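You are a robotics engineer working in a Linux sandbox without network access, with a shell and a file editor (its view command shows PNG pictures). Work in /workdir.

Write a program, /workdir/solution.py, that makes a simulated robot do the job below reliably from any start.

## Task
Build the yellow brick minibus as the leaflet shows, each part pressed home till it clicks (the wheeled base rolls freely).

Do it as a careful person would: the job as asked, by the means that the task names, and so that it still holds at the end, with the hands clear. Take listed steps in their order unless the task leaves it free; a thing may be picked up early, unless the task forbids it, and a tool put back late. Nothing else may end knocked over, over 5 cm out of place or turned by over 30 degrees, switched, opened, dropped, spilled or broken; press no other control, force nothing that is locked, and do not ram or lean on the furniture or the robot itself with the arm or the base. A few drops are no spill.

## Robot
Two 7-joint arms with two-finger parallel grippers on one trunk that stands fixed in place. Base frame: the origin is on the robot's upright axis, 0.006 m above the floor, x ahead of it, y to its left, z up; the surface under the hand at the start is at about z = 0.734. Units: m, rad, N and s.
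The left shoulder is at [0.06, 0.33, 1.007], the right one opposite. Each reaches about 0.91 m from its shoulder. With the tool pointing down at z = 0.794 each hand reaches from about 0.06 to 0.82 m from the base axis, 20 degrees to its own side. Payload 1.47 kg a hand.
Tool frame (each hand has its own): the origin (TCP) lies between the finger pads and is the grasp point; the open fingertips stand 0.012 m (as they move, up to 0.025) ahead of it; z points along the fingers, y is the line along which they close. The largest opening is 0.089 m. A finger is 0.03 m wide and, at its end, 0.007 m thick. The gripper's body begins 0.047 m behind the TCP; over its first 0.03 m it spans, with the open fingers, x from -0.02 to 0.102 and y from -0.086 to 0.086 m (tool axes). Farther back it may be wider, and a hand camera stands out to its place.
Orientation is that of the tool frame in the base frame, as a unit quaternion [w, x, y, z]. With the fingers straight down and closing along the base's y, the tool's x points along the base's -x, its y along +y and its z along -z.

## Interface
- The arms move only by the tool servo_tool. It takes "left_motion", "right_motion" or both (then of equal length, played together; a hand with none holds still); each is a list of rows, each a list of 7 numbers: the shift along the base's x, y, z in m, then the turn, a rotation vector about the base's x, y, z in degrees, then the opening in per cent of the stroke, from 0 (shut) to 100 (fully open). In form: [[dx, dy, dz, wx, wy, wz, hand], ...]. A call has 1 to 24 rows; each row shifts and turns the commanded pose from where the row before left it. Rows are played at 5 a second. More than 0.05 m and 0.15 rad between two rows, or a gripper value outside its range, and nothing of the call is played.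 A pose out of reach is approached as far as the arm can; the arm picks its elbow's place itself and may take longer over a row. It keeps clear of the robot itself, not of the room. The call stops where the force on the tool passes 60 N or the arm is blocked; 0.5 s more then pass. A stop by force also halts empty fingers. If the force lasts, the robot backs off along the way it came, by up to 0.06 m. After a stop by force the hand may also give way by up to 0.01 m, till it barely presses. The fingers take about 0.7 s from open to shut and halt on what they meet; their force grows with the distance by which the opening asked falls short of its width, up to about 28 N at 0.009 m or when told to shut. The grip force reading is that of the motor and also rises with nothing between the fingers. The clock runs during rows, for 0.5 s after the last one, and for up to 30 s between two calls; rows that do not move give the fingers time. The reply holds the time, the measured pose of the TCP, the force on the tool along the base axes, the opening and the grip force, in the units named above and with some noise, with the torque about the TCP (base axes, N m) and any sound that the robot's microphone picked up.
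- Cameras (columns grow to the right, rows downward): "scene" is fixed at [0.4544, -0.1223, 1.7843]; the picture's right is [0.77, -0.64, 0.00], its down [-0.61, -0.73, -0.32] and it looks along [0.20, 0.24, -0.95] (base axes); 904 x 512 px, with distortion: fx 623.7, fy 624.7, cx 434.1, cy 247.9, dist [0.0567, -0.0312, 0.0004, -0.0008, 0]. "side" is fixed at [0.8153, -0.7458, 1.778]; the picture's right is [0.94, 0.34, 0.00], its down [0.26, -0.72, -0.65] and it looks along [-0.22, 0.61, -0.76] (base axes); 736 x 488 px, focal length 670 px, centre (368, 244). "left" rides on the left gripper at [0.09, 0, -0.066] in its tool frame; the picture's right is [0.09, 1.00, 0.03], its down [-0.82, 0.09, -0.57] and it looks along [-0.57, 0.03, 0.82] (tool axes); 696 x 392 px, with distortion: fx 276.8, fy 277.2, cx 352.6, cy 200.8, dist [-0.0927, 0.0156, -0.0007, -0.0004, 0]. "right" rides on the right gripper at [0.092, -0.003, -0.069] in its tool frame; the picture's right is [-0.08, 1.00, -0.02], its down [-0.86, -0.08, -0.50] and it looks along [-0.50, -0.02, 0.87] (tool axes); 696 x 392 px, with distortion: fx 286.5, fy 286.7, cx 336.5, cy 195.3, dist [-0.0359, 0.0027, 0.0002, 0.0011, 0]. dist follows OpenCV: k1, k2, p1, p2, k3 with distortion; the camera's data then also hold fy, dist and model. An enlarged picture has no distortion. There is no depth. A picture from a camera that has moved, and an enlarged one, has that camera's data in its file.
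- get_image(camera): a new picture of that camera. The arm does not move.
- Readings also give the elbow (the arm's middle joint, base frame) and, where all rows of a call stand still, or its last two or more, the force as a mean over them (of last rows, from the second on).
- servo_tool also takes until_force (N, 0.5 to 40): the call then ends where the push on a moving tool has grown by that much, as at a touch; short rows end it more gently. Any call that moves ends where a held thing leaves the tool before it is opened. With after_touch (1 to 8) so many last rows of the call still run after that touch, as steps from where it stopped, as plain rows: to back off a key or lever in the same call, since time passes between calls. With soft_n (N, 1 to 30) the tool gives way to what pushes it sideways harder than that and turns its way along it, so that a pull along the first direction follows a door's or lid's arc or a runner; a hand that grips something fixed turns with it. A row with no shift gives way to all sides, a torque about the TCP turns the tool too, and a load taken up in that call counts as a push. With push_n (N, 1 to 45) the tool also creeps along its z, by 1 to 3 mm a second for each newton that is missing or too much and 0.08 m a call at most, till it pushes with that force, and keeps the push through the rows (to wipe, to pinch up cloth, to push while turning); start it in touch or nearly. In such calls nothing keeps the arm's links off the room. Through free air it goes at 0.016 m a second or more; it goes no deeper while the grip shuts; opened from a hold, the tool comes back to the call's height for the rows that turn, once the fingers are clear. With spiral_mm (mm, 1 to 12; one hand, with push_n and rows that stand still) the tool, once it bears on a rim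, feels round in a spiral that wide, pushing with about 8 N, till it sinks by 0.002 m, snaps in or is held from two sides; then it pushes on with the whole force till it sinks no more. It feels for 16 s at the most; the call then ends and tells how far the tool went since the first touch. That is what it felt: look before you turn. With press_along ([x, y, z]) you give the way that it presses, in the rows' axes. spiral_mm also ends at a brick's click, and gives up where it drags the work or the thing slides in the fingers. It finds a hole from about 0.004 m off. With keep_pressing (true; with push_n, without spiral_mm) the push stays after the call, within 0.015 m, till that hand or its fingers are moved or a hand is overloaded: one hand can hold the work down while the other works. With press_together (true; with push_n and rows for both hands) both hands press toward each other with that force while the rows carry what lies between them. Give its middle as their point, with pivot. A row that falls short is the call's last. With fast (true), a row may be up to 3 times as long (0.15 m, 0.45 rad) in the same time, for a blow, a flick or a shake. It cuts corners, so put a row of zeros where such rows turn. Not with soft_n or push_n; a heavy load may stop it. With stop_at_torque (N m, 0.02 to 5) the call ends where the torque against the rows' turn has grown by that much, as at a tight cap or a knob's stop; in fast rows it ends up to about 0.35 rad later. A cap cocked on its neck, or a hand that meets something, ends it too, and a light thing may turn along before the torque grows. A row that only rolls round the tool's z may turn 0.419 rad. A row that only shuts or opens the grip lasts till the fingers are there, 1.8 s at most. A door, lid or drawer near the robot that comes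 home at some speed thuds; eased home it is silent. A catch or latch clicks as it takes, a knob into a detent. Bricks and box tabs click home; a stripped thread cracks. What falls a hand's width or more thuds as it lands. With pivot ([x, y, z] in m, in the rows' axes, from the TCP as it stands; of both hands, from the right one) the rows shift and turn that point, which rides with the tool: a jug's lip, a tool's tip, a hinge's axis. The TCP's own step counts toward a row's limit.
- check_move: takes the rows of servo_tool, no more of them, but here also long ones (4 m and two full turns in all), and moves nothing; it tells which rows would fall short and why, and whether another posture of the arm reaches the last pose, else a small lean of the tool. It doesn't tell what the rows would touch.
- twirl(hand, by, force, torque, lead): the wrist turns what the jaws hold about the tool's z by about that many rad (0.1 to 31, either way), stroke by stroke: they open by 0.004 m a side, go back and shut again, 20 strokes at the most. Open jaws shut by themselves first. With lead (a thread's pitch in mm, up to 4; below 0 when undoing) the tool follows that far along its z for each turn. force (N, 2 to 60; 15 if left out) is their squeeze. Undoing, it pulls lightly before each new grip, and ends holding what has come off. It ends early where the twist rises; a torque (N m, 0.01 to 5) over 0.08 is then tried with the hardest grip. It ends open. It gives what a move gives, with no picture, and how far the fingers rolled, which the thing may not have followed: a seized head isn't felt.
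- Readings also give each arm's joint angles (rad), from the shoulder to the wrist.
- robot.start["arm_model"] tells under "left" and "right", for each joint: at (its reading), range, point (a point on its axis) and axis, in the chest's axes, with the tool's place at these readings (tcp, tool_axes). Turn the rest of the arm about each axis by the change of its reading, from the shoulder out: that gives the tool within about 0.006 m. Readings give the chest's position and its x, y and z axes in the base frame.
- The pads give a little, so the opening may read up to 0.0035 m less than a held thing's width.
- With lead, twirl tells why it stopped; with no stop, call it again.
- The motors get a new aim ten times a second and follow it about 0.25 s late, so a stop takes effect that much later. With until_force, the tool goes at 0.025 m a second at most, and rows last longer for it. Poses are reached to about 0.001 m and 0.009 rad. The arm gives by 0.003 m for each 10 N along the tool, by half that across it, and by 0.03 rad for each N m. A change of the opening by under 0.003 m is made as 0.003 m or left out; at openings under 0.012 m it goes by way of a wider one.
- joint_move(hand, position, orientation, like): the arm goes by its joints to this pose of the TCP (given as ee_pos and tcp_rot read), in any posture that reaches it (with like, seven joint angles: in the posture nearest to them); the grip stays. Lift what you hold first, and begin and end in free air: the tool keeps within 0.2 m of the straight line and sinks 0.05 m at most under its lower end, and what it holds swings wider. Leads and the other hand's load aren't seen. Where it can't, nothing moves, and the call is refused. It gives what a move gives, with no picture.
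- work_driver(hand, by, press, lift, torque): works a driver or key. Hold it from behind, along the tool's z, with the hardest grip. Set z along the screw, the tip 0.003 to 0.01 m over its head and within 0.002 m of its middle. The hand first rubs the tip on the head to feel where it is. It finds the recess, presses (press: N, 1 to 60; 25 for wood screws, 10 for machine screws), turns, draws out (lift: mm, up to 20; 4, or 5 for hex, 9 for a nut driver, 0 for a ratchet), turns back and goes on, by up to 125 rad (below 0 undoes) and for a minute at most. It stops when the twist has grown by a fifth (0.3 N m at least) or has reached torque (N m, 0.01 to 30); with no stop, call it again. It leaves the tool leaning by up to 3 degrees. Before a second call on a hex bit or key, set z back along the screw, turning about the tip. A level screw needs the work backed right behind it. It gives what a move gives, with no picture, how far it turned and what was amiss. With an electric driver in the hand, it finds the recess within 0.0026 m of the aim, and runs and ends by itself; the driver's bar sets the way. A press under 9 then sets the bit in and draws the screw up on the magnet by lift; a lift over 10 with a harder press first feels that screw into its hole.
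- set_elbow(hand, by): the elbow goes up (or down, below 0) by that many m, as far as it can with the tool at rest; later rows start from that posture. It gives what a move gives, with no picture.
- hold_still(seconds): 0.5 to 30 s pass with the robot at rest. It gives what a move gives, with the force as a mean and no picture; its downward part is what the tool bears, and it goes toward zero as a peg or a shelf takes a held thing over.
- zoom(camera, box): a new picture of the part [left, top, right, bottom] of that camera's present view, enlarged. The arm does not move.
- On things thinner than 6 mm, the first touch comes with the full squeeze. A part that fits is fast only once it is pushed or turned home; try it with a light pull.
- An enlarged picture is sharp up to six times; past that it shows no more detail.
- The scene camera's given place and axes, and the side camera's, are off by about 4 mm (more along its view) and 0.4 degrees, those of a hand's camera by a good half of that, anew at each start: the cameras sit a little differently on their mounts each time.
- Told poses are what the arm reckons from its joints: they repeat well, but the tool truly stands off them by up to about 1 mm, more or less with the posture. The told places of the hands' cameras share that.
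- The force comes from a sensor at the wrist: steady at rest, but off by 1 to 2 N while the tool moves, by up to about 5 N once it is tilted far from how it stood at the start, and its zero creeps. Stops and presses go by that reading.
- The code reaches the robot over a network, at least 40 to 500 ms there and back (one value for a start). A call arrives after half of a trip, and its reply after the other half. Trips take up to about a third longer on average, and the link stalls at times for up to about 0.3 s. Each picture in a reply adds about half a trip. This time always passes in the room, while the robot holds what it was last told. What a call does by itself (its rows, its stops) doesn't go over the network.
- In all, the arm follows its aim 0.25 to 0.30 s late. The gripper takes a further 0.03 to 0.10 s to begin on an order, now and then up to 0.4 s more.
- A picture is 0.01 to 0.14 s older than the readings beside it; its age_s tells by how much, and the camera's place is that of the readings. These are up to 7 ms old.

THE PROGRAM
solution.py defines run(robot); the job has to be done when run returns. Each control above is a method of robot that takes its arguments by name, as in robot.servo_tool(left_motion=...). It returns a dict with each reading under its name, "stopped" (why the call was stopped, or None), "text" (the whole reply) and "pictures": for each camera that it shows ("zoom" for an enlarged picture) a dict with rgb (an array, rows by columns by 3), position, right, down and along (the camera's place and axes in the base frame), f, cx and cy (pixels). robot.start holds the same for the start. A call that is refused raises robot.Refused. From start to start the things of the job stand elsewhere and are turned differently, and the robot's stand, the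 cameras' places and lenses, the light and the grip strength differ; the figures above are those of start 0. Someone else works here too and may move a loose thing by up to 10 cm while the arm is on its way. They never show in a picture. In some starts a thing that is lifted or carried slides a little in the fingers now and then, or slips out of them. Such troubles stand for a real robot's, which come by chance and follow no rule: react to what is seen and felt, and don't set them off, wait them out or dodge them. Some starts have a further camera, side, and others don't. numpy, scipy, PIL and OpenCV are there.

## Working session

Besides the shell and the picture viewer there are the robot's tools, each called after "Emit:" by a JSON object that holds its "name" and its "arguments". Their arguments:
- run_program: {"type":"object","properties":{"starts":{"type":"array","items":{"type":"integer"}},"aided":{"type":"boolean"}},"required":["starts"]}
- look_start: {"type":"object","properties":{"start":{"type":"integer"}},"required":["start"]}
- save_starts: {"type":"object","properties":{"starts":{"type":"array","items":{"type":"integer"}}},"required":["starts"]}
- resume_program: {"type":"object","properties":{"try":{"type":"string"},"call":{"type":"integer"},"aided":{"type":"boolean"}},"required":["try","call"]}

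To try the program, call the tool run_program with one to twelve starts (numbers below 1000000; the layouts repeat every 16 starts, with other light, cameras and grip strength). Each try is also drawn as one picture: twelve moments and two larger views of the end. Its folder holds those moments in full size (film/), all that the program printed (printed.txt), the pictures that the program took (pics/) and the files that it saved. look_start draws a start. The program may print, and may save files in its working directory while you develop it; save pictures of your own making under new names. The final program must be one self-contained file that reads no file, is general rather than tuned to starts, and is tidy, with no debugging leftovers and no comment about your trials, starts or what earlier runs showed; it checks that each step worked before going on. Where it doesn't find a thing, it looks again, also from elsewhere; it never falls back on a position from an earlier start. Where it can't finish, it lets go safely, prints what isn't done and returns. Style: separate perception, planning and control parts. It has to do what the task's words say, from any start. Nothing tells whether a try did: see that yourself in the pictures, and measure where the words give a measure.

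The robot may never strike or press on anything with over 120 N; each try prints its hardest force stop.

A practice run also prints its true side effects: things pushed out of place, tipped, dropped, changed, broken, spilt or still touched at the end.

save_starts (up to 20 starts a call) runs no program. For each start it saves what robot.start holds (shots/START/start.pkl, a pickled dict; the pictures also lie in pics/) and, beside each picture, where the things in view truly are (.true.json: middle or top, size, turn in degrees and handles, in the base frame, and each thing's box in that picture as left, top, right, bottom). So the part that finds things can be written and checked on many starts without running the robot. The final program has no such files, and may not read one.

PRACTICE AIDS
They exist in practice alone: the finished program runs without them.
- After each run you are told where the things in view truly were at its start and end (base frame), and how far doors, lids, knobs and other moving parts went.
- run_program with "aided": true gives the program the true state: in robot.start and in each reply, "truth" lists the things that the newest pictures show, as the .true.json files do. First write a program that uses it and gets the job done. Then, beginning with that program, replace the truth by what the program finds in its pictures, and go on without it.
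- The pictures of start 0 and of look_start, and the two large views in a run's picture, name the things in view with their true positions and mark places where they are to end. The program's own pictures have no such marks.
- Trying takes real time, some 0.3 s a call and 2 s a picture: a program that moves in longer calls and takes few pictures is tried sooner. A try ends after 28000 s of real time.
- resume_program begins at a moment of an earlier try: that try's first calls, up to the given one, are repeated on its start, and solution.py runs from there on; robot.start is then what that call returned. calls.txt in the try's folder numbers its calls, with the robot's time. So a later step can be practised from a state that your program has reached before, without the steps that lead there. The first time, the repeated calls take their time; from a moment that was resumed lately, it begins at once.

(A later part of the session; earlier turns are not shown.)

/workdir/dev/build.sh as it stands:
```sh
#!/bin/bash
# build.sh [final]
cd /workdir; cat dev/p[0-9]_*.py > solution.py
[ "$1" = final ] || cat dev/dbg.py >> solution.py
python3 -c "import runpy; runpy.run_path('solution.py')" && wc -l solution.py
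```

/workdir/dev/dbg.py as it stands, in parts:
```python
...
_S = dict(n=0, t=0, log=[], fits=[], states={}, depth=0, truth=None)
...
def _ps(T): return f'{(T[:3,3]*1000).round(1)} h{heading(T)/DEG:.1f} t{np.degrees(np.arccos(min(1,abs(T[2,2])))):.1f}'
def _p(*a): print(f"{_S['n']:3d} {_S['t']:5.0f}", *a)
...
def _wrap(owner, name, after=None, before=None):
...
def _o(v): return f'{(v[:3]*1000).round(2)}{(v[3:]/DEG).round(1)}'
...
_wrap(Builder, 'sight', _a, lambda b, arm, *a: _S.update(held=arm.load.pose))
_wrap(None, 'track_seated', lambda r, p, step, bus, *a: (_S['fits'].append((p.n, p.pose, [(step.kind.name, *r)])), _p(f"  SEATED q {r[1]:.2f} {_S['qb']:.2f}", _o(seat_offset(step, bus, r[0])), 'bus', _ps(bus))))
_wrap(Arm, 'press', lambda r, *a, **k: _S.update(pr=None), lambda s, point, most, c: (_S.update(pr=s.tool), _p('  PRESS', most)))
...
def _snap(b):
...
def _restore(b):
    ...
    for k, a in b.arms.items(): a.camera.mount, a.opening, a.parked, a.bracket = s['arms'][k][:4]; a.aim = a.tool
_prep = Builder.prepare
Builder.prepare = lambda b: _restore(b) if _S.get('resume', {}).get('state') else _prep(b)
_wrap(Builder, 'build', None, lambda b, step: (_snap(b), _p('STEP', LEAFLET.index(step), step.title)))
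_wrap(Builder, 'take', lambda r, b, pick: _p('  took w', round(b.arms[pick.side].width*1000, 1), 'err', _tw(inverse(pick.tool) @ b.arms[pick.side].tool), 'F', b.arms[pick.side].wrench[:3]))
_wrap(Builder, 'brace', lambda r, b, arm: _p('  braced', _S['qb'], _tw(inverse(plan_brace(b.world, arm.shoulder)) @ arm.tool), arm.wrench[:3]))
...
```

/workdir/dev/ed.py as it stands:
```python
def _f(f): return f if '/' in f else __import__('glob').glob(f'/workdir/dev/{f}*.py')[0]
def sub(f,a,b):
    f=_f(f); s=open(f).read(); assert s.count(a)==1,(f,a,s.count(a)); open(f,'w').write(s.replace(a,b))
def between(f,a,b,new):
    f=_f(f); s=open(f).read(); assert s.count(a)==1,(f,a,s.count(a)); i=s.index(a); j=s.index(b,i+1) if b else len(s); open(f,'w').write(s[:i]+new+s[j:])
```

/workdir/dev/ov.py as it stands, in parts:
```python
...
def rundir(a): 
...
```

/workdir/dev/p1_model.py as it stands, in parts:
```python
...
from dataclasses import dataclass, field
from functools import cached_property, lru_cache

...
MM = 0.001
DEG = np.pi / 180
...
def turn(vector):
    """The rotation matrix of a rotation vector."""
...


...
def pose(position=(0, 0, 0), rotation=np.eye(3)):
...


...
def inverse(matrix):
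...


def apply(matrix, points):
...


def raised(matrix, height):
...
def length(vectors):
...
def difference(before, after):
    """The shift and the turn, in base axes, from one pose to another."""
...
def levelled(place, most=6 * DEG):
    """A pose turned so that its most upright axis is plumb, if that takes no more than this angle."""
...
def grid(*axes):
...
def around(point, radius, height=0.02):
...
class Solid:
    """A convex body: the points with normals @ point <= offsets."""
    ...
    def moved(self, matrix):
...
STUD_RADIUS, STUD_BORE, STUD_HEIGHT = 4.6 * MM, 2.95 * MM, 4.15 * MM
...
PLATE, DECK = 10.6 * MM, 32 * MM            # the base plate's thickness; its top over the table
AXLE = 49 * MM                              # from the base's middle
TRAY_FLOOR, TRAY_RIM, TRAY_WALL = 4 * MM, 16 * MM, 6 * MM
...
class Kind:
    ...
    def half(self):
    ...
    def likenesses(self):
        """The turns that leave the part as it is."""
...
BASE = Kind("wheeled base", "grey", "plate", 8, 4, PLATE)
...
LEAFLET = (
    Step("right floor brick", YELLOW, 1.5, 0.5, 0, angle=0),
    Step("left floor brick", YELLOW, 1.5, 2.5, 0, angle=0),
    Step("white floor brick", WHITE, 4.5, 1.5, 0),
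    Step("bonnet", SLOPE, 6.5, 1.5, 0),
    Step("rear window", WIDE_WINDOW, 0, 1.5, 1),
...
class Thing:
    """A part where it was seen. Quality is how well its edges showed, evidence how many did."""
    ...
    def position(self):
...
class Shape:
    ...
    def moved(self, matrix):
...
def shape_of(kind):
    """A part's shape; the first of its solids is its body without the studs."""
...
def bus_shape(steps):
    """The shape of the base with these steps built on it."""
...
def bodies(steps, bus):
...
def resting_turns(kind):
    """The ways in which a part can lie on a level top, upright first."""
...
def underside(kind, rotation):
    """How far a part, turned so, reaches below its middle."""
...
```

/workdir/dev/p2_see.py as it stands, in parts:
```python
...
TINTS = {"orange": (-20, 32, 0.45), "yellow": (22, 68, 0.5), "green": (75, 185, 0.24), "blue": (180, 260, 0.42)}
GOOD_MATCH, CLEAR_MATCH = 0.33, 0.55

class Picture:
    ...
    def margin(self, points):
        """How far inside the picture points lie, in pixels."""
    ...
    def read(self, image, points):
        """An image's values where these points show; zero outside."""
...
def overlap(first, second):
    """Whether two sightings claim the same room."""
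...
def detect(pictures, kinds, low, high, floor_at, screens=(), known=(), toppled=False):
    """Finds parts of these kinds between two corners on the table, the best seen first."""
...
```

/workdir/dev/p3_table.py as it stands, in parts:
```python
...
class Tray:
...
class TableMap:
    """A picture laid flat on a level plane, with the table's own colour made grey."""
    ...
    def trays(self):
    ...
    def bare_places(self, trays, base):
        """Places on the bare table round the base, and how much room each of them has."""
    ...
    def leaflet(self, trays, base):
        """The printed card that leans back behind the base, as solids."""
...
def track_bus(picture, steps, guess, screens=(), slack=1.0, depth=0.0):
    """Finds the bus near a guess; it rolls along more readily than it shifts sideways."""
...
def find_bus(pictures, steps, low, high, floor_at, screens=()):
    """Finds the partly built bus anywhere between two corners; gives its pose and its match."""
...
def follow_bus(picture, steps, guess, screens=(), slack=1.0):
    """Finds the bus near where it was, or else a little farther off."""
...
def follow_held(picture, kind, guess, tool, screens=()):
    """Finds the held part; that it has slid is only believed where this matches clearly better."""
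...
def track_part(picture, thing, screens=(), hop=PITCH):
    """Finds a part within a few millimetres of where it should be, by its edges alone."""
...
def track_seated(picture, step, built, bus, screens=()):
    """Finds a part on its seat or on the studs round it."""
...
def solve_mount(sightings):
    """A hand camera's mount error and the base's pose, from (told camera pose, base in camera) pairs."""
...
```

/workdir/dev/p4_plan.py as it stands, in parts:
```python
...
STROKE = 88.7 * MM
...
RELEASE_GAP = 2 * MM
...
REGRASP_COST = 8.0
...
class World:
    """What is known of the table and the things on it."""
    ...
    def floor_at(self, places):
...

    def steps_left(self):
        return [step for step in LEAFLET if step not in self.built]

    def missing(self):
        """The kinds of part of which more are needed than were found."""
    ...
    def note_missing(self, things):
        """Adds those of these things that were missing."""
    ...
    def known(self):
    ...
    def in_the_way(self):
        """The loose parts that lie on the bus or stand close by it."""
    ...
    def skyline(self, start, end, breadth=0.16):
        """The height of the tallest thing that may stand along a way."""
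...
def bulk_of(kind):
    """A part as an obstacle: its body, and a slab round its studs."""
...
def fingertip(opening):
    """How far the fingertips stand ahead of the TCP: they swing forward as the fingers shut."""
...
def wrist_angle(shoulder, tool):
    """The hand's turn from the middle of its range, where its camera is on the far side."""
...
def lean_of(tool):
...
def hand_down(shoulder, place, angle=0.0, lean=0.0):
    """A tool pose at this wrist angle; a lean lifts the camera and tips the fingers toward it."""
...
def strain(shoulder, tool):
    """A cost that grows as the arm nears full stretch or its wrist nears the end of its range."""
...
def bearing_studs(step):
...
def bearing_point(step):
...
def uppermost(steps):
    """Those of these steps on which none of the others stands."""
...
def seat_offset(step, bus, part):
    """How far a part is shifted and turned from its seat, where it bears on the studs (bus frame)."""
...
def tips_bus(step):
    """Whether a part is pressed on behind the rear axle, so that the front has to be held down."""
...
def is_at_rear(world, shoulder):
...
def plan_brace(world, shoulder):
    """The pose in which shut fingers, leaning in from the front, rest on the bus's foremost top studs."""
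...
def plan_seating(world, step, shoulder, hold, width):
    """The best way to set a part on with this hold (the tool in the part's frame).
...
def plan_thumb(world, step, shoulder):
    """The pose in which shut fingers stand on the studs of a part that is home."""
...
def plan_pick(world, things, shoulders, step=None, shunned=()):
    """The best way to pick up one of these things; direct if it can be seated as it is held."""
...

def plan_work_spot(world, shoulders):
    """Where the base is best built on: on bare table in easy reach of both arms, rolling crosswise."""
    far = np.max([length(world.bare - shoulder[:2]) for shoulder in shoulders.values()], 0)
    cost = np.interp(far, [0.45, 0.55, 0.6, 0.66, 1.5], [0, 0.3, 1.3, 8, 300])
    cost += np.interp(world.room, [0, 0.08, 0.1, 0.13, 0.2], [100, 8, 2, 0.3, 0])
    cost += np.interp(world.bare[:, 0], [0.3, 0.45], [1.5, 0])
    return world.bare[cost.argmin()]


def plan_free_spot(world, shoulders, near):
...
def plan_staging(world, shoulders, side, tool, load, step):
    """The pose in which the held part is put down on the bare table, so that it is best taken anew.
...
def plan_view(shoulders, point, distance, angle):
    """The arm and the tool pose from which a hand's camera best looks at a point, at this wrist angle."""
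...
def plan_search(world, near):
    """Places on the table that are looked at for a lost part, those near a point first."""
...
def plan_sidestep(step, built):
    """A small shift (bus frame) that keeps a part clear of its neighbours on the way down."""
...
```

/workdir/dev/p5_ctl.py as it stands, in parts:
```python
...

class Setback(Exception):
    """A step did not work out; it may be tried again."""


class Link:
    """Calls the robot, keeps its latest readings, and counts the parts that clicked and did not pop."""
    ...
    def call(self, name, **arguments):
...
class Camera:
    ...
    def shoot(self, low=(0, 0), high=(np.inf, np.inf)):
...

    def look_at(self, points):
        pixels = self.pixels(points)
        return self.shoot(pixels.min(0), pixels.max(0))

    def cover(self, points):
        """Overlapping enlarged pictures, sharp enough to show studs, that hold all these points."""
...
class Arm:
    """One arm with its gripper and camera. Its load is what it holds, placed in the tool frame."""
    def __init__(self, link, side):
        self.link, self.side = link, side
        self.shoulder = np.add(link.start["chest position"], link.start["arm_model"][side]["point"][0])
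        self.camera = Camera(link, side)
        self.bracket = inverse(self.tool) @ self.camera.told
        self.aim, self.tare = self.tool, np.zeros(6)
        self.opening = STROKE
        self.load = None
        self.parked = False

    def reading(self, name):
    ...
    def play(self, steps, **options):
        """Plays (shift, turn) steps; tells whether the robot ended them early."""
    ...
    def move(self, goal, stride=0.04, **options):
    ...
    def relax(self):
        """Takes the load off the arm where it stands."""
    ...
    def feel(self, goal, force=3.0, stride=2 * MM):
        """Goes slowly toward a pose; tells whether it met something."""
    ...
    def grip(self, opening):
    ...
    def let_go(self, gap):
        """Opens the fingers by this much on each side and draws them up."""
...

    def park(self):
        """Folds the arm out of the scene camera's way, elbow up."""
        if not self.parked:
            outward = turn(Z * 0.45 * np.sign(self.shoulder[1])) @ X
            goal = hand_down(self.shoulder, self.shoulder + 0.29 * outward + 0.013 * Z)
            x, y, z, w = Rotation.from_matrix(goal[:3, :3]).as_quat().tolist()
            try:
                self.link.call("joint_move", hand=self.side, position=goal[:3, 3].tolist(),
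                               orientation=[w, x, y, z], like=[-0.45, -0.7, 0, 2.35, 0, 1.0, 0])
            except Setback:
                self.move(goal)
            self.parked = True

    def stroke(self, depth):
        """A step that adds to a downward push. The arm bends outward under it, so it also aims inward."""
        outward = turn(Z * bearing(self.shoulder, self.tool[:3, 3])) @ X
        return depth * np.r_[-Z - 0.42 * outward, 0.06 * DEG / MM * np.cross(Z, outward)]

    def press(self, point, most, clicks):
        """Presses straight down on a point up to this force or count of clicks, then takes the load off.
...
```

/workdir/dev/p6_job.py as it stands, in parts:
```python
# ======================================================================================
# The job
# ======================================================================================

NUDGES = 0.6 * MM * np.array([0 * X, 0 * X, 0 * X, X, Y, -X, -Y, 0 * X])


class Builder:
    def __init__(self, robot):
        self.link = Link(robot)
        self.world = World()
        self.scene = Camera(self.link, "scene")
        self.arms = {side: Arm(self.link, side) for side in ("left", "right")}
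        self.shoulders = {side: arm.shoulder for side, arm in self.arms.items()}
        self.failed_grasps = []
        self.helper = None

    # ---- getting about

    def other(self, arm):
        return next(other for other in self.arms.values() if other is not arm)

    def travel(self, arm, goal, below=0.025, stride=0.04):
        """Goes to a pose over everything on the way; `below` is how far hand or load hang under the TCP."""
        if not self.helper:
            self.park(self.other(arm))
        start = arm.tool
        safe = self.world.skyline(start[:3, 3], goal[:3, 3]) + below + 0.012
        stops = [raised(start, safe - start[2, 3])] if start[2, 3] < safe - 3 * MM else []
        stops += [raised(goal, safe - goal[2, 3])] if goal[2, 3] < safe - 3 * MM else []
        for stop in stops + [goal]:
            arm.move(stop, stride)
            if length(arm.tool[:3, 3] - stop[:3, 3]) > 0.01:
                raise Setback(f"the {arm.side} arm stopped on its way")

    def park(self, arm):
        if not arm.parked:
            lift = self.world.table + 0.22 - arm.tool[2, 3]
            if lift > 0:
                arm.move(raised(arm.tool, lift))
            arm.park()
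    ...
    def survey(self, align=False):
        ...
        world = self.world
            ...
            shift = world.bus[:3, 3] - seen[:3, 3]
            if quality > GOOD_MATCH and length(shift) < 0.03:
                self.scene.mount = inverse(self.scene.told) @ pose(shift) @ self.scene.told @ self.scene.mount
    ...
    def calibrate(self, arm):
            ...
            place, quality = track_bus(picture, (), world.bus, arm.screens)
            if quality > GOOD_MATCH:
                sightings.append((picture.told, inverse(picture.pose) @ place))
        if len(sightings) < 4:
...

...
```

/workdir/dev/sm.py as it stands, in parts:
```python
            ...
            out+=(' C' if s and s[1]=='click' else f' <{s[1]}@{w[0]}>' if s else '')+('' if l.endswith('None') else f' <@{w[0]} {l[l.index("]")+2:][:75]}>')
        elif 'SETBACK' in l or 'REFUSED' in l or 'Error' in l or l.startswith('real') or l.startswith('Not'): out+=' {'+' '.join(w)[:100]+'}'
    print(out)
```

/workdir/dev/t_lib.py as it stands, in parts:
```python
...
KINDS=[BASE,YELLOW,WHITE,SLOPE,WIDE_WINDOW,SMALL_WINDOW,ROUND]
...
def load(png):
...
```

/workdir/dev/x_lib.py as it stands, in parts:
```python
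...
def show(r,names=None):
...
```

```bash
cd /workdir/dev; python3 - <<'E'
from ed import *
between('p5','    def park(self):','    def stroke','''    def swing(self, goal, like):
        """Goes by the joints to a pose, in the posture nearest to these joint angles."""
        x, y, z, w = Rotation.from_matrix(goal[:3, :3]).as_quat().tolist()
        self.link.call("joint_move", hand=self.side, position=goal[:3, 3].tolist(), orientation=[w, x, y, z],
                       like=[float(angle) for angle in like])
        self.aim = self.tool

    def park(self):
        """Folds the arm out of the scene camera's way, elbow up."""
        outward = turn(Z * 0.45 * np.sign(self.shoulder[1])) @ X
        goal = hand_down(self.shoulder, self.shoulder + 0.29 * outward + 0.013 * Z)
        try:
            self.swing(goal, FOLDED)
        except Setback:
            self.move(goal)
        self.parked = True

''')
sub('p5','''class Setback(Exception):''','''FOLDED = (-0.45, -0.7, 0, 2.35, 0, 1.0, 0)


class Setback(Exception):''')
sub('p5','''    def look_at(self, points):
        self.camera.told''','''    def is_at(self, goal):
        error = difference(self.tool, goal)
        return length(error[:3]) < 0.01 and length(error[3:]) < 4 * DEG

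    def look_at(self, points):
        self.camera.told''')
sub('p5','''        self.aim, self.tare = self.tool, np.zeros(6)
''','''        self.aim, self.tare = self.tool, np.zeros(6)
''')
open('p6_job.py','w').write('''class Workshop:
    """Both arms and the cameras, with what is known of the table: moves about, looks and handles parts."""

    def __init__(self, robot):
        self.link = Link(robot)
        self.world = World()
        self.scene = Camera(self.link, "scene")
        self.arms = {side: Arm(self.link, side) for side in ("left", "right")}
        self.shoulders = {side: arm.shoulder for side, arm in self.arms.items()}
        self.failed_grasps = []
        self.helper = None

    # ---- getting about

    def other(self, arm):
        return next(other for other in self.arms.values() if other is not arm)

    def travel(self, arm, goal, below=0.025, stride=0.04):
        """Goes to a pose over everything on the way; `below` is how far hand or load hang under the TCP."""
        if not self.helper:
            self.park(self.other(arm))
        start = arm.tool
        breadth = 0.16 + 0.2 * max(length(start[:2, 2]), length(goal[:2, 2])) ** 2
        safe = self.world.skyline(start[:3, 3], goal[:3, 3], breadth) + below + 0.012
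        for stop in [raised(end, safe - end[2, 3]) for end in (start, goal) if end[2, 3] < safe - 3 * MM] + [goal]:
            blocked = arm.move(stop, stride)
            if not blocked and not arm.is_at(stop):
                arm.move(raised(arm.tool, 0.06), stride)
                arm.swing(raised(stop, max(0.0, safe - stop[2, 3]) + 0.06), arm.reading("joint angles"))
                arm.move(stop, stride)
            if not arm.is_at(stop):
                raise Setback(f"the {arm.side} arm stopped on its way")

    def park(self, arm):
        if not arm.parked:
            lift = self.world.table + 0.22 - arm.tool[2, 3]
            if lift > 0:
                arm.move(raised(arm.tool, lift))
            arm.park()

    def view(self, point, distance, angle, sides=("left", "right")):
        """Brings a hand's camera to where it looks at a point; gives its arm."""
        side, goal = plan_view({side: self.shoulders[side] for side in sides}, point, distance, angle)
        self.arms[side].opening = STROKE
        self.travel(self.arms[side], goal)
        return self.arms[side]

    # ---- looking

    def calibrate(self, arm):
        """Finds how the hand's camera sits on its bracket, from several views of the base."""
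        world = self.world
        sightings, arm.opening = [], STROKE
        for angle, lean, height in ((0, 0, 0.09), (0, 20, 0.09), (-75, 0, 0.07), (-30, -15, 0.1), (20, -20, 0.09),
                                    (75, 0, 0.07)):
            goal = hand_down(arm.shoulder, world.bus[:3, 3] + height * Z, angle * DEG, lean * DEG)
            goal[:2, 3] -= 0.08 * goal[:2, 2]
            self.travel(arm, goal)
            picture = arm.look_at(apply(world.bus, 1.25 * shape_of(BASE).points))
            place, quality = track_bus(picture, (), world.bus, arm.screens, depth=6 * MM)
            if quality > CLEAR_MATCH:
                sightings.append((picture.told, inverse(picture.pose) @ place))
        if len(sightings) < 4:
            raise Setback("the base was lost from view")
        mount, bus, misfit = solve_mount(sightings)
        if misfit > 3:
            raise Setback("the views of the base disagree")
        arm.camera.mount, world.bus = mount, levelled(bus)
        world.table = bus[2, 3] + PLATE / 2 - DECK

    def align_scene(self):
        """Shifts the scene camera so that it sees the base where the hands' cameras do."""
        bus, scene = self.world.bus, self.scene
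        for arm in self.arms.values():
            self.park(arm)
        seen, quality = follow_bus(scene.look_at(around(bus[:3, 3], 0.12)), (), bus)
        shift = bus[:3, 3] - seen[:3, 3]
        if quality > FAIR_MATCH and length(shift) < 0.03:
            scene.mount = inverse(scene.told) @ pose(shift) @ scene.told @ scene.mount

    def survey(self):
        """Maps the table and finds the bus and the parts with the scene camera."""
        world = self.world
        for arm in self.arms.values():
            self.park(arm)
        overview = self.scene.shoot()
        world.trays = TableMap(overview, world.table + 0.75 * TRAY_RIM).trays()
        low, high = world.extent()
        pictures = self.scene.cover(grid(*map(np.linspace, low, high), [world.table]))
        bus, quality = None, 0.0
        if world.bus is not None:
            bus, quality = follow_bus(max(pictures, key=lambda p: p.margin(world.bus[:3, 3])), world.built, world.bus)
        if quality < CLEAR_MATCH:
            bus, quality = max((bus, quality), find_bus(pictures, world.built, low, high, world.floor_at),
                               key=lambda result: result[1])
        if quality < GOOD_MATCH:
            raise Setback("the bus is nowhere to be seen")
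        world.bus, world.loose = levelled(bus), []
        for toppled in (False, True):
            world.note_missing(detect(pictures, world.missing(), low, high, world.floor_at, (), world.known(), toppled))
        table_map = TableMap(overview, world.table)
        world.bare, world.room = table_map.bare_places(world.trays, world.bus[:3, 3])
        world.leaflet = table_map.leaflet(world.trays, world.bus[:3, 3])

    def spot(self, arm, picture, kinds, middle, radius, known, toppled):
        """The parts of these kinds that a hand's picture shows whole, round a point."""
        found = detect([picture], kinds, middle[:2] - radius - 0.02, middle[:2] + radius + 0.02, self.world.floor_at,
                       arm.screens, known, toppled)
        return [thing for thing in found if np.abs(thing.position - middle)[:2].max() < radius
                and (picture.margin(thing.points) > 0).mean() > 0.95]

    def close_look(self, arm, thing):
        """Looks at a thing and its neighbours with the hand's camera; gives the thing as seen now."""
        world = self.world
        picture = arm.look_at(around(thing.position, 0.085))
        if thing.kind is BASE:
            bus, quality = track_bus(picture, (), thing.pose, arm.screens, 2.0, 15 * MM)
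            if quality < FAIR_MATCH:
                raise Setback("the base is not where it was")
            world.bus, world.table = levelled(bus), bus[2, 3] + PLATE / 2 - DECK
            return Thing(BASE, world.bus)
        world.loose.remove(thing)
        seen = track_part(picture, thing, arm.screens + bodies(world.built, world.bus))
        if seen.quality < CLEAR_MATCH:
            picture = arm.look_at(around(thing.position, 0.15))
            found = self.spot(arm, picture, [thing.kind], thing.position, 0.15, world.known(), True)
            seen = max([seen, *found], key=lambda other: other.quality)
        if seen.quality < FAIR_MATCH:
            raise Setback(f"the {thing.kind.name} is not where it was")
        seen.pose = levelled(seen.pose)
        kinds = dict.fromkeys(step.kind for step in world.steps_left())
        fresh = [seen] + self.spot(arm, picture, kinds, seen.position, 0.085, [*world.known(), seen], False)
        world.loose = fresh + [old for old in world.loose if not overlap(old, seen)]
        return seen

    def search(self, near, angle):
        """Looks with the hands' cameras for the parts that the scene camera does not show."""
        world = self.world
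        for place in plan_search(world, near):
            if world.missing():
                arm = self.view(place, 0.26, angle)
                picture = arm.look_at(around(place, 0.13))
                world.note_missing(self.spot(arm, picture, world.missing(), place, 0.13, world.known(), True))

    def see_bus(self, picture, screens, slack=1.0):
        bus, quality = follow_bus(picture, self.world.built, self.world.bus, screens, slack)
        if quality < FAIR_MATCH:
            raise Setback("the bus is not where it was")
        self.world.bus = bus

    # ---- handling

    def approach(self, things, step):
        """Brings a hand over one of these things and settles, from close by, how to take it."""
        looked = []
        for _ in range(6):
            pick = plan_pick(self.world, things, self.shoulders, step, self.failed_grasps)
            if pick is None:
                break
            arm, hover = self.arms[pick.side], raised(pick.tool, 0.07)
            change = difference(arm.tool, hover)
            near = length(change[:3]) < 0.025 and length(change[3:]) < 20 * DEG
            if looked[-1:] == [arm] and (near or looked.count(arm) > 1):
                return pick
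            arm.opening = STROKE
            try:
                self.travel(arm, hover)
                things = [self.close_look(arm, pick.thing)]
            except Setback:
                self.failed_grasps.append(pick.tool)
                raise
            looked.append(arm)
        raise Setback(f"there is no way to take the {things[0].kind.name}")

    def take(self, pick):
        """Shuts the fingers on a thing; gives the arm that holds it."""
        arm = self.arms[pick.side]
        if not arm.is_at(raised(pick.tool, 0.07)):
            self.travel(arm, raised(pick.tool, 0.07))
        arm.opening = pick.opening
        arm.move(raised(pick.tool, 0.05), 0.008)
        if not arm.feel(raised(pick.tool, 5 * MM), 5, 5 * MM):
            arm.feel(pick.tool, 5, 2.5 * MM)
        if length(arm.tool[:3, 3] - pick.tool[:3, 3]) < 3 * MM:
            arm.grip(0)
            if abs(arm.width - pick.grasp.width) < 4 * MM:
                self.world.loose = [thing for thing in self.world.loose if thing is not pick.thing]
                arm.load = Thing(pick.thing.kind, inverse(arm.tool) @ pick.thing.pose)
                return arm
            arm.grip(pick.opening)
        self.failed_grasps.append(pick.tool)
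        arm.move(raised(arm.tool, 0.06), 0.02)
        raise Setback(f"the fingers did not get hold of the {pick.thing.kind.name}")

    def carry(self, arm, place):
        """Brings the hand's load to a pose."""
        goal = place @ inverse(arm.load.pose)
        below = [tool[2, 3] - part[2, 3] + underside(arm.load.kind, part)
                 for tool, part in ((arm.tool, arm.tool @ arm.load.pose), (goal, place))]
        self.travel(arm, goal, max(0.025, *below), 0.03)

    def put_down(self, arm, place):
        """Carries the hand's load to a pose on the table and lets go of it; gives where it stands."""
        hold = inverse(arm.load.pose)
        self.carry(arm, raised(place, 0.05))
        if not arm.feel(raised(place, 0.012) @ hold, 5, 5 * MM):
            arm.feel(raised(place, -0.012) @ hold)
        place = levelled(arm.tool @ arm.load.pose)
        arm.let_go(0.01)
        return place

    def set_aside(self, arm, step=None):
        """Puts the hand's load down: a part where it can be taken anew, the base where it is built on."""
        world, kind = self.world, arm.load.kind
        if kind is BASE:
            world.bus = self.put_down(arm, plan_work_pose(world, self.shoulders, arm.side, arm.load))
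        else:
            place = plan_staging(world, self.shoulders, arm.side, arm.tool, arm.load, step)
            world.loose.append(Thing(kind, self.put_down(arm, place)))

    def fetch(self, step):
        """Clears the bus and takes a part so that it can be set on; gives the arm that holds it."""
        world = self.world
        for stray in world.in_the_way():
            if stray.kind is not step.kind and stray in world.loose:
                self.set_aside(self.take(self.approach([stray], None)))
        things = [thing for thing in world.in_the_way() or world.loose if thing.kind is step.kind]
        if not things:
            raise Setback(f"no {step.kind.name} is to be seen")
        for _ in range(6):
            pick = self.approach(things, step)
            arm = self.take(pick)
            if pick.direct:
                return arm
            self.set_aside(arm, step)
            things = world.loose[-1:]
        raise Setback(f"there is no good hold of the {step.kind.name}")


''')
open('p7_job.py','w').write('''# ======================================================================================
# The job
# ======================================================================================

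ATTEMPTS = 7
NUDGES = 0.6 * MM * np.array([0 * X, 0 * X, 0 * X, X, Y, -X, -Y, 0 * X])
CAUGHT = 3.6 * MM       # over its seat: a part that stands lower has the studs in its mouth
FLUSH = 1.8 * MM


class Builder(Workshop):
    """Goes through the leaflet."""

    def __init__(self, robot):
        super().__init__(robot)
        self.prepared = False

    # ---- one step

    def brace(self, arm):
        """Holds the front of the bus down with shut fingers."""
        world = self.world
        self.helper, arm.opening = arm, 0
        self.travel(arm, raised(plan_brace(world, arm.shoulder), 0.025))
        self.see_bus(arm.look_at(apply(world.bus, 1.1 * bus_shape(world.built).points)), arm.screens)
        goal = plan_brace(world, arm.shoulder)
        arm.move(raised(goal, 8 * MM), 0.01)
        if not arm.feel(raised(goal, -6 * MM)) or abs(arm.tool[2, 3] - goal[2, 3]) > 5 * MM:
            raise Setback("the fingers did not come to rest on the bus")
        arm.play([arm.stroke(2.5 * MM)] * 2)

    def end_brace(self):
        helper, self.helper = self.helper, None
        if helper:
            helper.relax()
            helper.move(raised(helper.tool, 0.03), 0.01)
            self.park(helper)

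    def sight(self, arm, step, slack=0.3):
        """Measures the held part and the bus in one picture; gives the part's offset from its seat."""
        world, tool = self.world, arm.tool
        guess, seat = tool @ arm.load.pose, world.bus @ step.seat
        points = shape_of(step.kind).points
        picture = arm.look_at(np.vstack([apply(guess, 1.3 * points), apply(seat, 1.3 * points),
                                         around(seat[:3, 3] - step.kind.half[2] * Z, 0.03 + 0.03 * slack, 0.005)]))
        part, quality = follow_held(picture, step.kind, guess, tool, arm.screens + bodies(world.built, world.bus))
        if quality < GOOD_MATCH:
            raise Setback(f"the {step.kind.name} does not show in the hand")
        arm.load.pose = inverse(tool) @ part
        self.see_bus(picture, arm.screens + [solid.moved(part) for solid in bulk_of(step.kind)], slack)
        return seat_offset(step, world.bus, part)

    def set_on(self, arm, step):
        """Sets the held part on so that the studs enter it, and presses it as hard as the hold allows.

        A part that stays on top of the studs is lifted and aimed anew: rubbing it would only roll the base.
        """
        world, clicks = self.world, self.link.clicks + 1

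        def seating():
            plan = plan_seating(world, step, arm.shoulder, inverse(arm.load.pose), round(arm.width, 3))
            if plan.cost > 3 * REGRASP_COST:
                raise Setback(f"the {step.kind.name} sits badly in the fingers")
            return plan

        def goal(shift):
            return world.bus @ pose(shift) @ seat @ inverse(arm.load.pose)

        seat, sidestep = seating().seat, plan_sidestep(step, world.built)
        foot = (world.bus @ seat)[2, 3] - step.kind.half[2]
        clear = max(0.0, world.skyline(world.bus[:3, 3], world.bus[:3, 3]) - foot) + 0.015
        self.carry(arm, world.bus @ pose(sidestep + clear * Z) @ seat)
        if tips_bus(step):
            self.brace(self.other(arm))
        if length(self.sight(arm, step, 1.0)[:2] - sidestep[:2]) > 1.5 * MM:
            seating()
            arm.move(goal(sidestep + (clear - 4 * MM) * Z))
        if arm.feel(goal(sidestep + (STUD_HEIGHT + 5 * MM) * Z), 4, 5 * MM):
            raise Setback(f"the {step.kind.name} met something on its way down")
        for nudge in NUDGES:
            force = seating().force
            arm.move(goal(nudge + (STUD_HEIGHT + 3 * MM) * Z))
            bus_came_along = self.sight(arm, step)[2] < CAUGHT
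            arm.feel(goal(nudge - 6 * MM * bus_came_along * Z), 4, 1.5 * MM)
            if self.sight(arm, step)[2] < STUD_HEIGHT or bus_came_along:
                arm.press(apply(world.bus, np.minimum(bearing_point(step), [AXLE - 4 * MM, 1, 1])), force, clicks)
                if self.link.clicks >= clicks or bus_came_along or self.sight(arm, step)[2] < CAUGHT:
                    arm.let_go(RELEASE_GAP)
                    return
        raise Setback(f"the {step.kind.name} does not find its studs")

    def inspect(self, arm, steps):
        """Looks at the bus with the hand as it stands; gives what shows at the seats of these steps."""
        world = self.world
        new = tuple(step for step in steps if step not in world.built)
        if arm.opening < STROKE:
            arm.grip(STROKE)
        picture = arm.look_at(apply(world.bus, 1.1 * bus_shape(world.built + new).points))
        self.see_bus(picture, arm.screens + bodies(new, raised(world.bus, STUD_HEIGHT)))
        return [track_seated(picture, step, world.built, world.bus, arm.screens) for step in steps]

    def press_home(self, arm, step):
        """Presses with the shut fingers on a part that stands on its studs, till it clicks."""
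        world = self.world
        arm.grip(0)
        if tips_bus(step) and not self.helper:
            self.travel(arm, raised(plan_thumb(world, step, arm.shoulder), 0.03))
            self.brace(self.other(arm))
        goal = plan_thumb(world, step, arm.shoulder)
        self.travel(arm, raised(goal, 0.012))
        if not arm.feel(raised(goal, -4 * MM)):
            raise Setback(f"the fingers missed the {step.kind.name}")
        arm.press(apply(arm.tool, fingertip(0) * Z), 14 + 5 * len(bearing_studs(step)), self.link.clicks + 1)
        arm.move(raised(arm.tool, 0.04), 0.015)

    def finish(self, arm, step):
        """Sees to it that a part that was set on has clicked and sits flush; tells whether it does."""
        world = self.world
        for presses in range(4):
            if presses:
                self.press_home(arm, step)
            part, = self.inspect(arm, [step])
            if part.quality < GOOD_MATCH:
                raise Setback(f"the {step.kind.name} is not on its studs")
            offset = seat_offset(step, world.bus, part.pose)
            if length(offset[:2]) > (1.2 if offset[2] > CAUGHT - 0.4 * MM else 2.5) * MM:
                break
            if offset[2] < FLUSH and (self.link.clicks > len(world.built) or presses >= 2):
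                world.built += (step,)
                return True
        world.loose.append(part)
        return False

    def view_step(self, step, angle=0.0):
        """Brings a hand that can press on this step's part over the bus; gives its arm."""
        sides = [side for side in self.arms if is_at_rear(self.world, self.shoulders[side]) or not tips_bus(step)]
        return self.view(apply(self.world.bus, step.seat[2, 3] * Z), 0.2, angle, sides)

    def build_next(self):
        """Does the leaflet's next step; its part may stand on its studs already."""
        world = self.world
        step = world.steps_left()[0]
        for thing in world.in_the_way():
            if thing.kind is step.kind and length(seat_offset(step, world.bus, thing.pose)[:3]) < 5 * MM:
                world.loose.remove(thing)
                self.finish(self.view_step(step), step)
                self.end_brace()
        for _ in range(3):
            if step not in world.built:
                arm = self.fetch(step)
                self.set_on(arm, step)
                self.finish(arm, step)
                self.end_brace()
        if step not in world.built:
            raise Setback(f"the {step.kind.name} does not go home")
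        print(f"The {step.title} is on.")

    def make_fast(self):
        """Presses the uppermost parts again if one of them was heard to pop out."""
        world = self.world
        for step in reversed(uppermost(world.built)):
            if self.link.clicks < len(world.built):
                arm = self.view_step(step)
                if self.inspect(arm, [step])[0].quality < GOOD_MATCH:
                    raise Setback(f"the {step.title} has come off")
                self.press_home(arm, step)
                self.end_brace()
        self.link.clicks = len(world.built)

    def check_bus(self):
        """Looks the bus over. A part that is not flush on its seat counts as loose, or else as missing."""
        world = self.world
        steps = uppermost(world.built) + world.steps_left()[:1]
        views = []
        for angle in (-45 * DEG, 45 * DEG):
            parts = self.inspect(self.view_step(steps[-1], angle), steps)
            views.append([Thing(part.kind, inverse(world.bus) @ part.pose, part.quality) for part in parts])
        for step, *sightings in zip(steps, *views):
            part = max(sightings, key=lambda sighting: sighting.quality)
            flush = part.quality > GOOD_MATCH and length(seat_offset(step, np.eye(4), part.pose)[:3]) < FLUSH
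            if step in world.built and not flush:
                world.built = tuple(other for other in world.built if other is not step)
                self.link.clicks = len(world.built)
            if step not in world.built and part.quality > FAIR_MATCH:
                world.loose.append(Thing(step.kind, world.bus @ part.pose))

    # ---- the whole

    def free_hands(self):
        """Leaves a held part on its studs or else puts it down, and takes both hands off the bus."""
        world = self.world
        for arm, step in itertools.product(self.arms.values(), world.steps_left()[:1]):
            if arm.load and length(seat_offset(step, world.bus, arm.tool @ arm.load.pose)[:3]) < 6 * MM:
                arm.let_go(RELEASE_GAP)
        self.end_brace()
        for arm in self.arms.values():
            if arm.load:
                self.set_aside(arm, next((step for step in world.steps_left()[:1] if step.kind is arm.load.kind), None))

    def regroup(self, attempt):
        """Frees the hands and looks at everything anew, each time from another side."""
        near = min((arm.tool[:3, 3] for arm in self.arms.values()), key=lambda place: place[2])
        self.free_hands()
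        self.survey()
        if self.prepared:
            self.choose_rear()
            self.check_bus()
            self.search(near, (0, 70, -70)[(attempt - 1) % 3] * DEG)

    def persist(self, task, *arguments):
        """Does a task, regrouping after each setback."""
        for attempt in range(ATTEMPTS):
            try:
                if attempt:
                    self.regroup(attempt)
                return task(*arguments)
            except (Setback, ValueError, LookupError) as setback:
                print(f"Setback: {setback}.")
        raise Setback("too many setbacks in a row")

    def place_base(self):
        self.set_aside(self.take(self.approach([Thing(BASE, self.world.bus)], None)))

    def choose_rear(self):
        """The bare base has two like ends; the rear is the one beside the arm that fetches the rear window."""
        world = self.world
        kind = next(step.kind for step in LEAFLET if tips_bus(step))
        pick = None if world.built else plan_pick(world, [t for t in world.loose if t.kind is kind], self.shoulders)
        if pick and not is_at_rear(world, self.shoulders[pick.side]):
            world.bus = world.bus @ BASE.likenesses[1]

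    def advance(self):
        """Builds the next step; with the last one on, looks the bus over."""
        if self.world.steps_left():
            self.build_next()
        self.make_fast()
        if not self.world.steps_left():
            self.check_bus()

    def work(self):
        self.persist(self.survey)
        self.persist(self.place_base)
        for arm in sorted(self.arms.values(), key=lambda arm: arm.parked):
            self.persist(self.calibrate, arm)
        self.persist(self.align_scene)
        self.persist(self.survey)
        self.choose_rear()
        self.prepared = True
        for _ in range(2 * len(LEAFLET)):
            if self.world.steps_left():
                self.persist(self.advance)

    def withdraw(self):
        """Lets go of what is held and takes the hands clear."""
        for task in [self.free_hands] + [partial(self.park, arm) for arm in self.arms.values()]:
            try:
                task()
            except Setback as setback:
                print(f"Setback: {setback}.")


def run(robot):
    builder = Builder(robot)
    try:
        builder.work()
    except Setback as setback:
        print(f"Giving up: {setback}.")
    builder.withdraw()
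    left = [step.title for step in builder.world.steps_left()]
    print(f"Not done: {', '.join(left)}." if left else "The minibus is built.")
''')
sub('p1','cached_property, lru_cache','cached_property, lru_cache, partial')
sub('p2','GOOD_MATCH, CLEAR_MATCH = 0.33, 0.55','GOOD_MATCH, FAIR_MATCH, CLEAR_MATCH = 0.33, 0.44, 0.55')
sub('p2','''        if quality > GOOD_MATCH:
            sightings''','''        if quality > FAIR_MATCH:
            sightings''')
between('p4','def plan_work_spot','    far = ','''def plan_work_pose(world, shoulders, side, load):
    """Where the held base is best built on: on bare table in easy reach of both arms, rolling crosswise."""
''')
sub('p4','''[1.5, 0])
    return world.bare[cost.argmin()]''','''[1.5, 0])
    spot = np.r_[world.bare[cost.argmin()], world.table + underside(BASE, np.eye(3))]
    return min((pose(spot, turn(Z * angle * DEG)) for angle in (90, -90)),
               key=lambda place: strain(shoulders[side], place @ inverse(load.pose)))''')
sub('p4','''    def steps_left(self):''','''    def extent(self):
        """Two corners of the stretch of table on which the bus and its parts may be."""
        if len(self.trays) < 2:
            return TableMap.LOW, TableMap.HIGH
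        middles = np.array([tray.pose[:2, 3] for tray in self.trays] + ([] if self.bus is None else [self.bus[:2, 3]]))
        return middles.min(0) - 0.23, middles.max(0) + 0.23

    def steps_left(self):''')
import re,glob
for f in glob.glob('p[0-9]_*.py'):
    s=open(f).read(); open(f,'w').write(s.replace('GOOD_MATCH','FAINT_MATCH'))
# ---- dbg
sub('dbg',"""_wrap(None, 'track_seated', lambda r, p, step, bus, *a: (_S['fits'].append((p.n, p.pose, [(step.kind.name, *r)])), _p(f"  SEATED q {r[1]:.2f} {_S['qb']:.2f}", _o(seat_offset(step, bus, r[0])), 'bus', _ps(bus))))""",
"""_wrap(None, 'track_seated', lambda r, p, step, built, bus, *a: (_S['fits'].append((p.n, p.pose, [(step.kind.name, r.pose, r.quality)])), _p(f"  SEATED q {r.quality:.2f} {_S['qb']:.2f}", _o(seat_offset(step, bus, r.pose)), 'bus', _ps(bus), step.title)))
_wrap(Workshop, 'close_look', lambda r, b, arm, t: _p(f'  close {r.quality:.2f}', _o(difference(t.pose, r.pose)), 'up', r.pose[2, :3]))
_wrap(None, 'plan_staging', lambda r, *a: _p('  staging', _ps(r), 'up', r[2, :3]))
_wrap(Arm, 'swing', None, lambda s, goal, like: like is FOLDED or _p('  SWING', s.side, _ps(goal), like))
_wrap(Builder, 'check_bus', lambda r, b: _p('  CHECKED', len(b.world.built), 'clicks', b.link.clicks, 'missing', [k.name for k in b.world.missing()]))""")
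sub('dbg',"""_prep = Builder.prepare
Builder.prepare = lambda b: _restore(b) if _S.get('resume', {}).get('state') else _prep(b)
_wrap(Builder, 'build', None, lambda b, step: (_snap(b), _p('STEP', LEAFLET.index(step), step.title)))""",
"""_work = Builder.work
def _resumed(b):
    _restore(b); b.prepared = True
    while b.world.steps_left() and len(b.world.built) < _S.get('until', 99): b.persist(b.advance)
Builder.work = lambda b: _resumed(b) if _S.get('resume', {}).get('state') else _work(b)
_wrap(Builder, 'build_next', None, lambda b: (_snap(b), _p('STEP', LEAFLET.index(b.world.steps_left()[0]), b.world.steps_left()[0].title)))""")
sub('dbg',"_wrap(Builder, 'take'","_wrap(Workshop, 'take'")
sub('sm',"'Error' in l or","'Error' in l or 'SWING' in l or 'CHECKED' in l or l.startswith('Setback') and 'SETBACK' not in last or l.startswith('The minibus') or") if 0 else None
s=open('sm.py').read()
s=s.replace("'Error' in l or","'Error' in l or 'SWING' in l or 'CHECKED' in l or l.startswith('Setback') and not l.startswith(('Setback: the','Setback: no ')) or l.startswith('The minibus') or")
open('sm.py','w').write(s)
E
cd ..; bash dev/build.sh; python3 -m pyflakes --version; cat dev/t5.py | head -40
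```

```text
2003 solution.py
import sys; sys.argv=['x']
from ov import *
K={k.name:k for k in KINDS}
for s in (20,21,22,24):
    d=rundir(f'20:{s}'); start,log,fits,states=pickle.load(open(d+'/log.pkl','rb')); n0=min(states); st=states[n0]
    w=World(table=st['table'],trays=[Tray(*t) for t in st['trays']]); out=''
    for n,P,items in fits:
        cam=log[n-1][1]['camera']
        if n>n0 and cam!='scene' and n<260:
            r=[f"{k[:2]}{(T[2,3]-K[k].half[2]-w.floor_at(T[:2,3]))*1000:+.1f}" for k,T,q in items if isinstance(k,str) and q>.6 and length(T[:2,3]-st['bus'][:2,3])>.12]
            if r: out+=f' | {cam[0]} '+' '.join(r)
    print(s,out)
    print([ (i+1,l[0],x) for i,l in enumerate(log) if isinstance(l[2],dict) for x in l[2]['text'].split('\n') if 'heard' in x and (l[0]!='servo_tool' or x!='heard: click')])
print(log[-1][2]['text'][:600]); print([l[2]['text'] for l in log if l[0]=='servo_tool'][-1]); print([l[2].keys() for l in log if 'heard' in l[2]['text']][0])
python3.13: No module named pyflakes
```

```bash
cd /workdir/dev; python3 - <<'E'
from ed import *
sub('p6','''0.085, [*world.known(), seen], False)
        world.loose = fresh + [old for old in world.loose if not overlap(old, seen)]''','''0.085, [Thing(BASE, world.bus), seen], False)
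        world.loose = fresh + [old for old in world.loose if not any(overlap(old, new) for new in fresh)]''')
E
cat >> ov.py <<'E'
def getworld(a,n):
    st=pickle.load(open(rundir(a)+'/log.pkl','rb'))[3]; s=st[min(k for k in st if k>=n)]; K={k.name:k for k in KINDS}
    return World(s['table'],s['bus'],LEAFLET[:s['built']],[Thing(K[n],p) for n,p in s['loose']],[Tray(*t) for t in s['trays']],[Solid(*t) for t in s['leaflet']],s['bare'],s['room'])
SH={'left':np.array([.06,.33,1.007]),'right':np.array([.06,-.33,1.007])}
E
cat > t8.py <<'E'
import sys; sys.argv=['x']
from ov import *
def chain(w,things,step):
    o=''
    for i in range(6):
        t0=time.time(); p=plan_pick(w,things,SH,step); o+=f' {p.side[0]}{p.cost:.1f}/w{p.grasp.width*1e3:.0f}/L{lean_of(p.tool)/DEG:.0f}/a{wrist_angle(SH[p.side],p.tool)/DEG:.0f}'
        if p.direct: return o+f' DIRECT z{p.grasp.tool[2,3]*1e3:.0f}'
        w.loose.remove(p.thing); load=Thing(p.thing.kind,inverse(p.grasp.tool))
        pl=plan_staging(w,SH,p.side,p.tool,load,step); h=pl@p.grasp.tool; o+=f' ->L{lean_of(h)/DEG:.0f}/a{wrist_angle(SH[p.side],h)/DEG:.0f} up{pl[2,2]:.1f} ({time.time()-t0:.0f}s)'
        things=[Thing(load.kind,levelled(pl))]; w.loose+=things
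    return o
for a,n in (('22:46',124),('22:46',337),('22:46',360),('22:34',249),('22:43',256),('22:43',287),('22:35',302)):
    w=getworld(a,n); step=w.steps_left()[0]; print(a,step.title,chain(w,[t for t in w.loose if t.kind is step.kind],step))
rng=np.random.default_rng(1)
for n in (57,185,224,256,430):
    for k in range(1,6):
        w=getworld('22:43',n); step=w.steps_left()[0]; t=[t for t in w.loose if t.kind is step.kind][0]; R=resting_turns(t.kind)
        if k>=len(R): continue
        R=turn(Z*rng.uniform(0,6.3))@R[k]; t.pose=pose([*t.position[:2],w.floor_at(t.position)+underside(t.kind,R)],R)
        print(step.title,k,chain(w,[t],step))
E
python3 t8.py
```

```text
22:46 bonnet  r8.9/w64/L0/a-9 DIRECT z14
22:46 right side window  r1.4/w32/L0/a-76 DIRECT z12
22:46 left side window  l1.9/w32/L-0/a-55 DIRECT z27
22:34 right side window  l1.2/w32/L0/a-63 DIRECT z12
22:43 right side window  l1.0/w32/L0/a-4 DIRECT z12
22:43 left side window  l1.1/w32/L0/a-4 DIRECT z12
22:35 rear roof brick  r9.1/w64/L-0/a39 ->L-0/a-29 up1.0 (20s) l3.9/w64/L-0/a49 DIRECT z14
right floor brick 1  l12.5/w64/L-28/a95 ->L60/a-64 up1.0 (1s) l0.9/w32/L-0/a30 DIRECT z21
right floor brick 2  l12.3/w64/L-28/a-106 ->L60/a-63 up-0.0 (2s) l10.5/w64/L-28/a-59 ->L60/a-62 up1.0 (1s) l0.9/w32/L-0/a30 DIRECT z21
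right floor brick 3  l17.7/w32/L0/a53 ->L0/a0 up0.0 (1s) l10.4/w32/L-28/a0 ->L60/a-65 up1.0 (1s) l0.8/w64/L-0/a30 DIRECT z17
bonnet 1  r12.0/w64/L-28/a-123 ->L60/a0 up1.0 (6s) l2.6/w64/L-0/a85 DIRECT z14
bonnet 2  r11.6/w32/L-28/a96 ->L60/a-0 up-0.0 (2s) r10.3/w32/L-28/a-0 ->L60/a-65 up1.0 (5s) l3.4/w64/L-0/a-66 DIRECT z14
bonnet 3  r16.9/w32/L-28/a137 ->L60/a-65 up1.0 (4s) r1.7/w64/L-0/a30 DIRECT z14
bonnet 4  r11.6/w32/L-28/a103 ->L60/a-65 up1.0 (5s) l3.6/w64/L0/a-66 DIRECT z14
bonnet 5  r17.2/w64/L-28/a-137 ->L60/a0 up0.6 (3s) r10.3/w64/L-28/a-0 ->L60/a0 up0.8 (6s) r16.8/w64/L0/a0 ->L54/a0 up-0.0 (3s) l10.7/w64/L-28/a-95 ->L60/a61 up1.0 (5s) l2.5/w64/L-0/a60 DIRECT z14
rear window 1  r11.4/w64/L-28/a99 ->L60/a-63 up1.0 (18s) r3.3/w64/L-0/a-59 DIRECT z8
rear window 2  r10.7/w64/L-28/a-88 ->L60/a-63 up-0.0 (3s) r10.8/w64/L-28/a-59 ->L60/a-63 up1.0 (18s) r3.3/w64/L-0/a-59 DIRECT z8
rear window 3  r10.7/w16/L-28/a-96 ->L60/a-65 up1.0 (18s) r3.2/w64/L-0/a29 DIRECT z8
right side window 1  r11.0/w32/L-28/a102 ->L60/a-63 up1.0 (2s) r1.0/w32/L-0/a-60 DIRECT z12
right side window 2  r10.6/w16/L-28/a-62 ->L60/a-63 up-0.0 (3s) r10.5/w16/L-28/a-59 ->L60/a-63 up1.0 (2s) r0.9/w32/L-0/a30 DIRECT z12
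right side window 3  r10.6/w16/L-28/a-76 ->L60/a-63 up1.0 (1s) r0.9/w32/L0/a30 DIRECT z12
roof light 1  l14.4/w32/L-28/a17 ->L60/a-63 up1.0 (3s) l0.6/w32/L-0/a8 DIRECT z21
roof light 2  l16.0/w32/L-28/a-3 ->L60/a0 up-0.0 (2s) l10.3/w32/L-28/a0 ->L60/a-63 up1.0 (3s) l0.6/w32/L-0/a1 DIRECT z21
```

```bash
cd /workdir
bash dev/build.sh
```

```text
2003 solution.py
```

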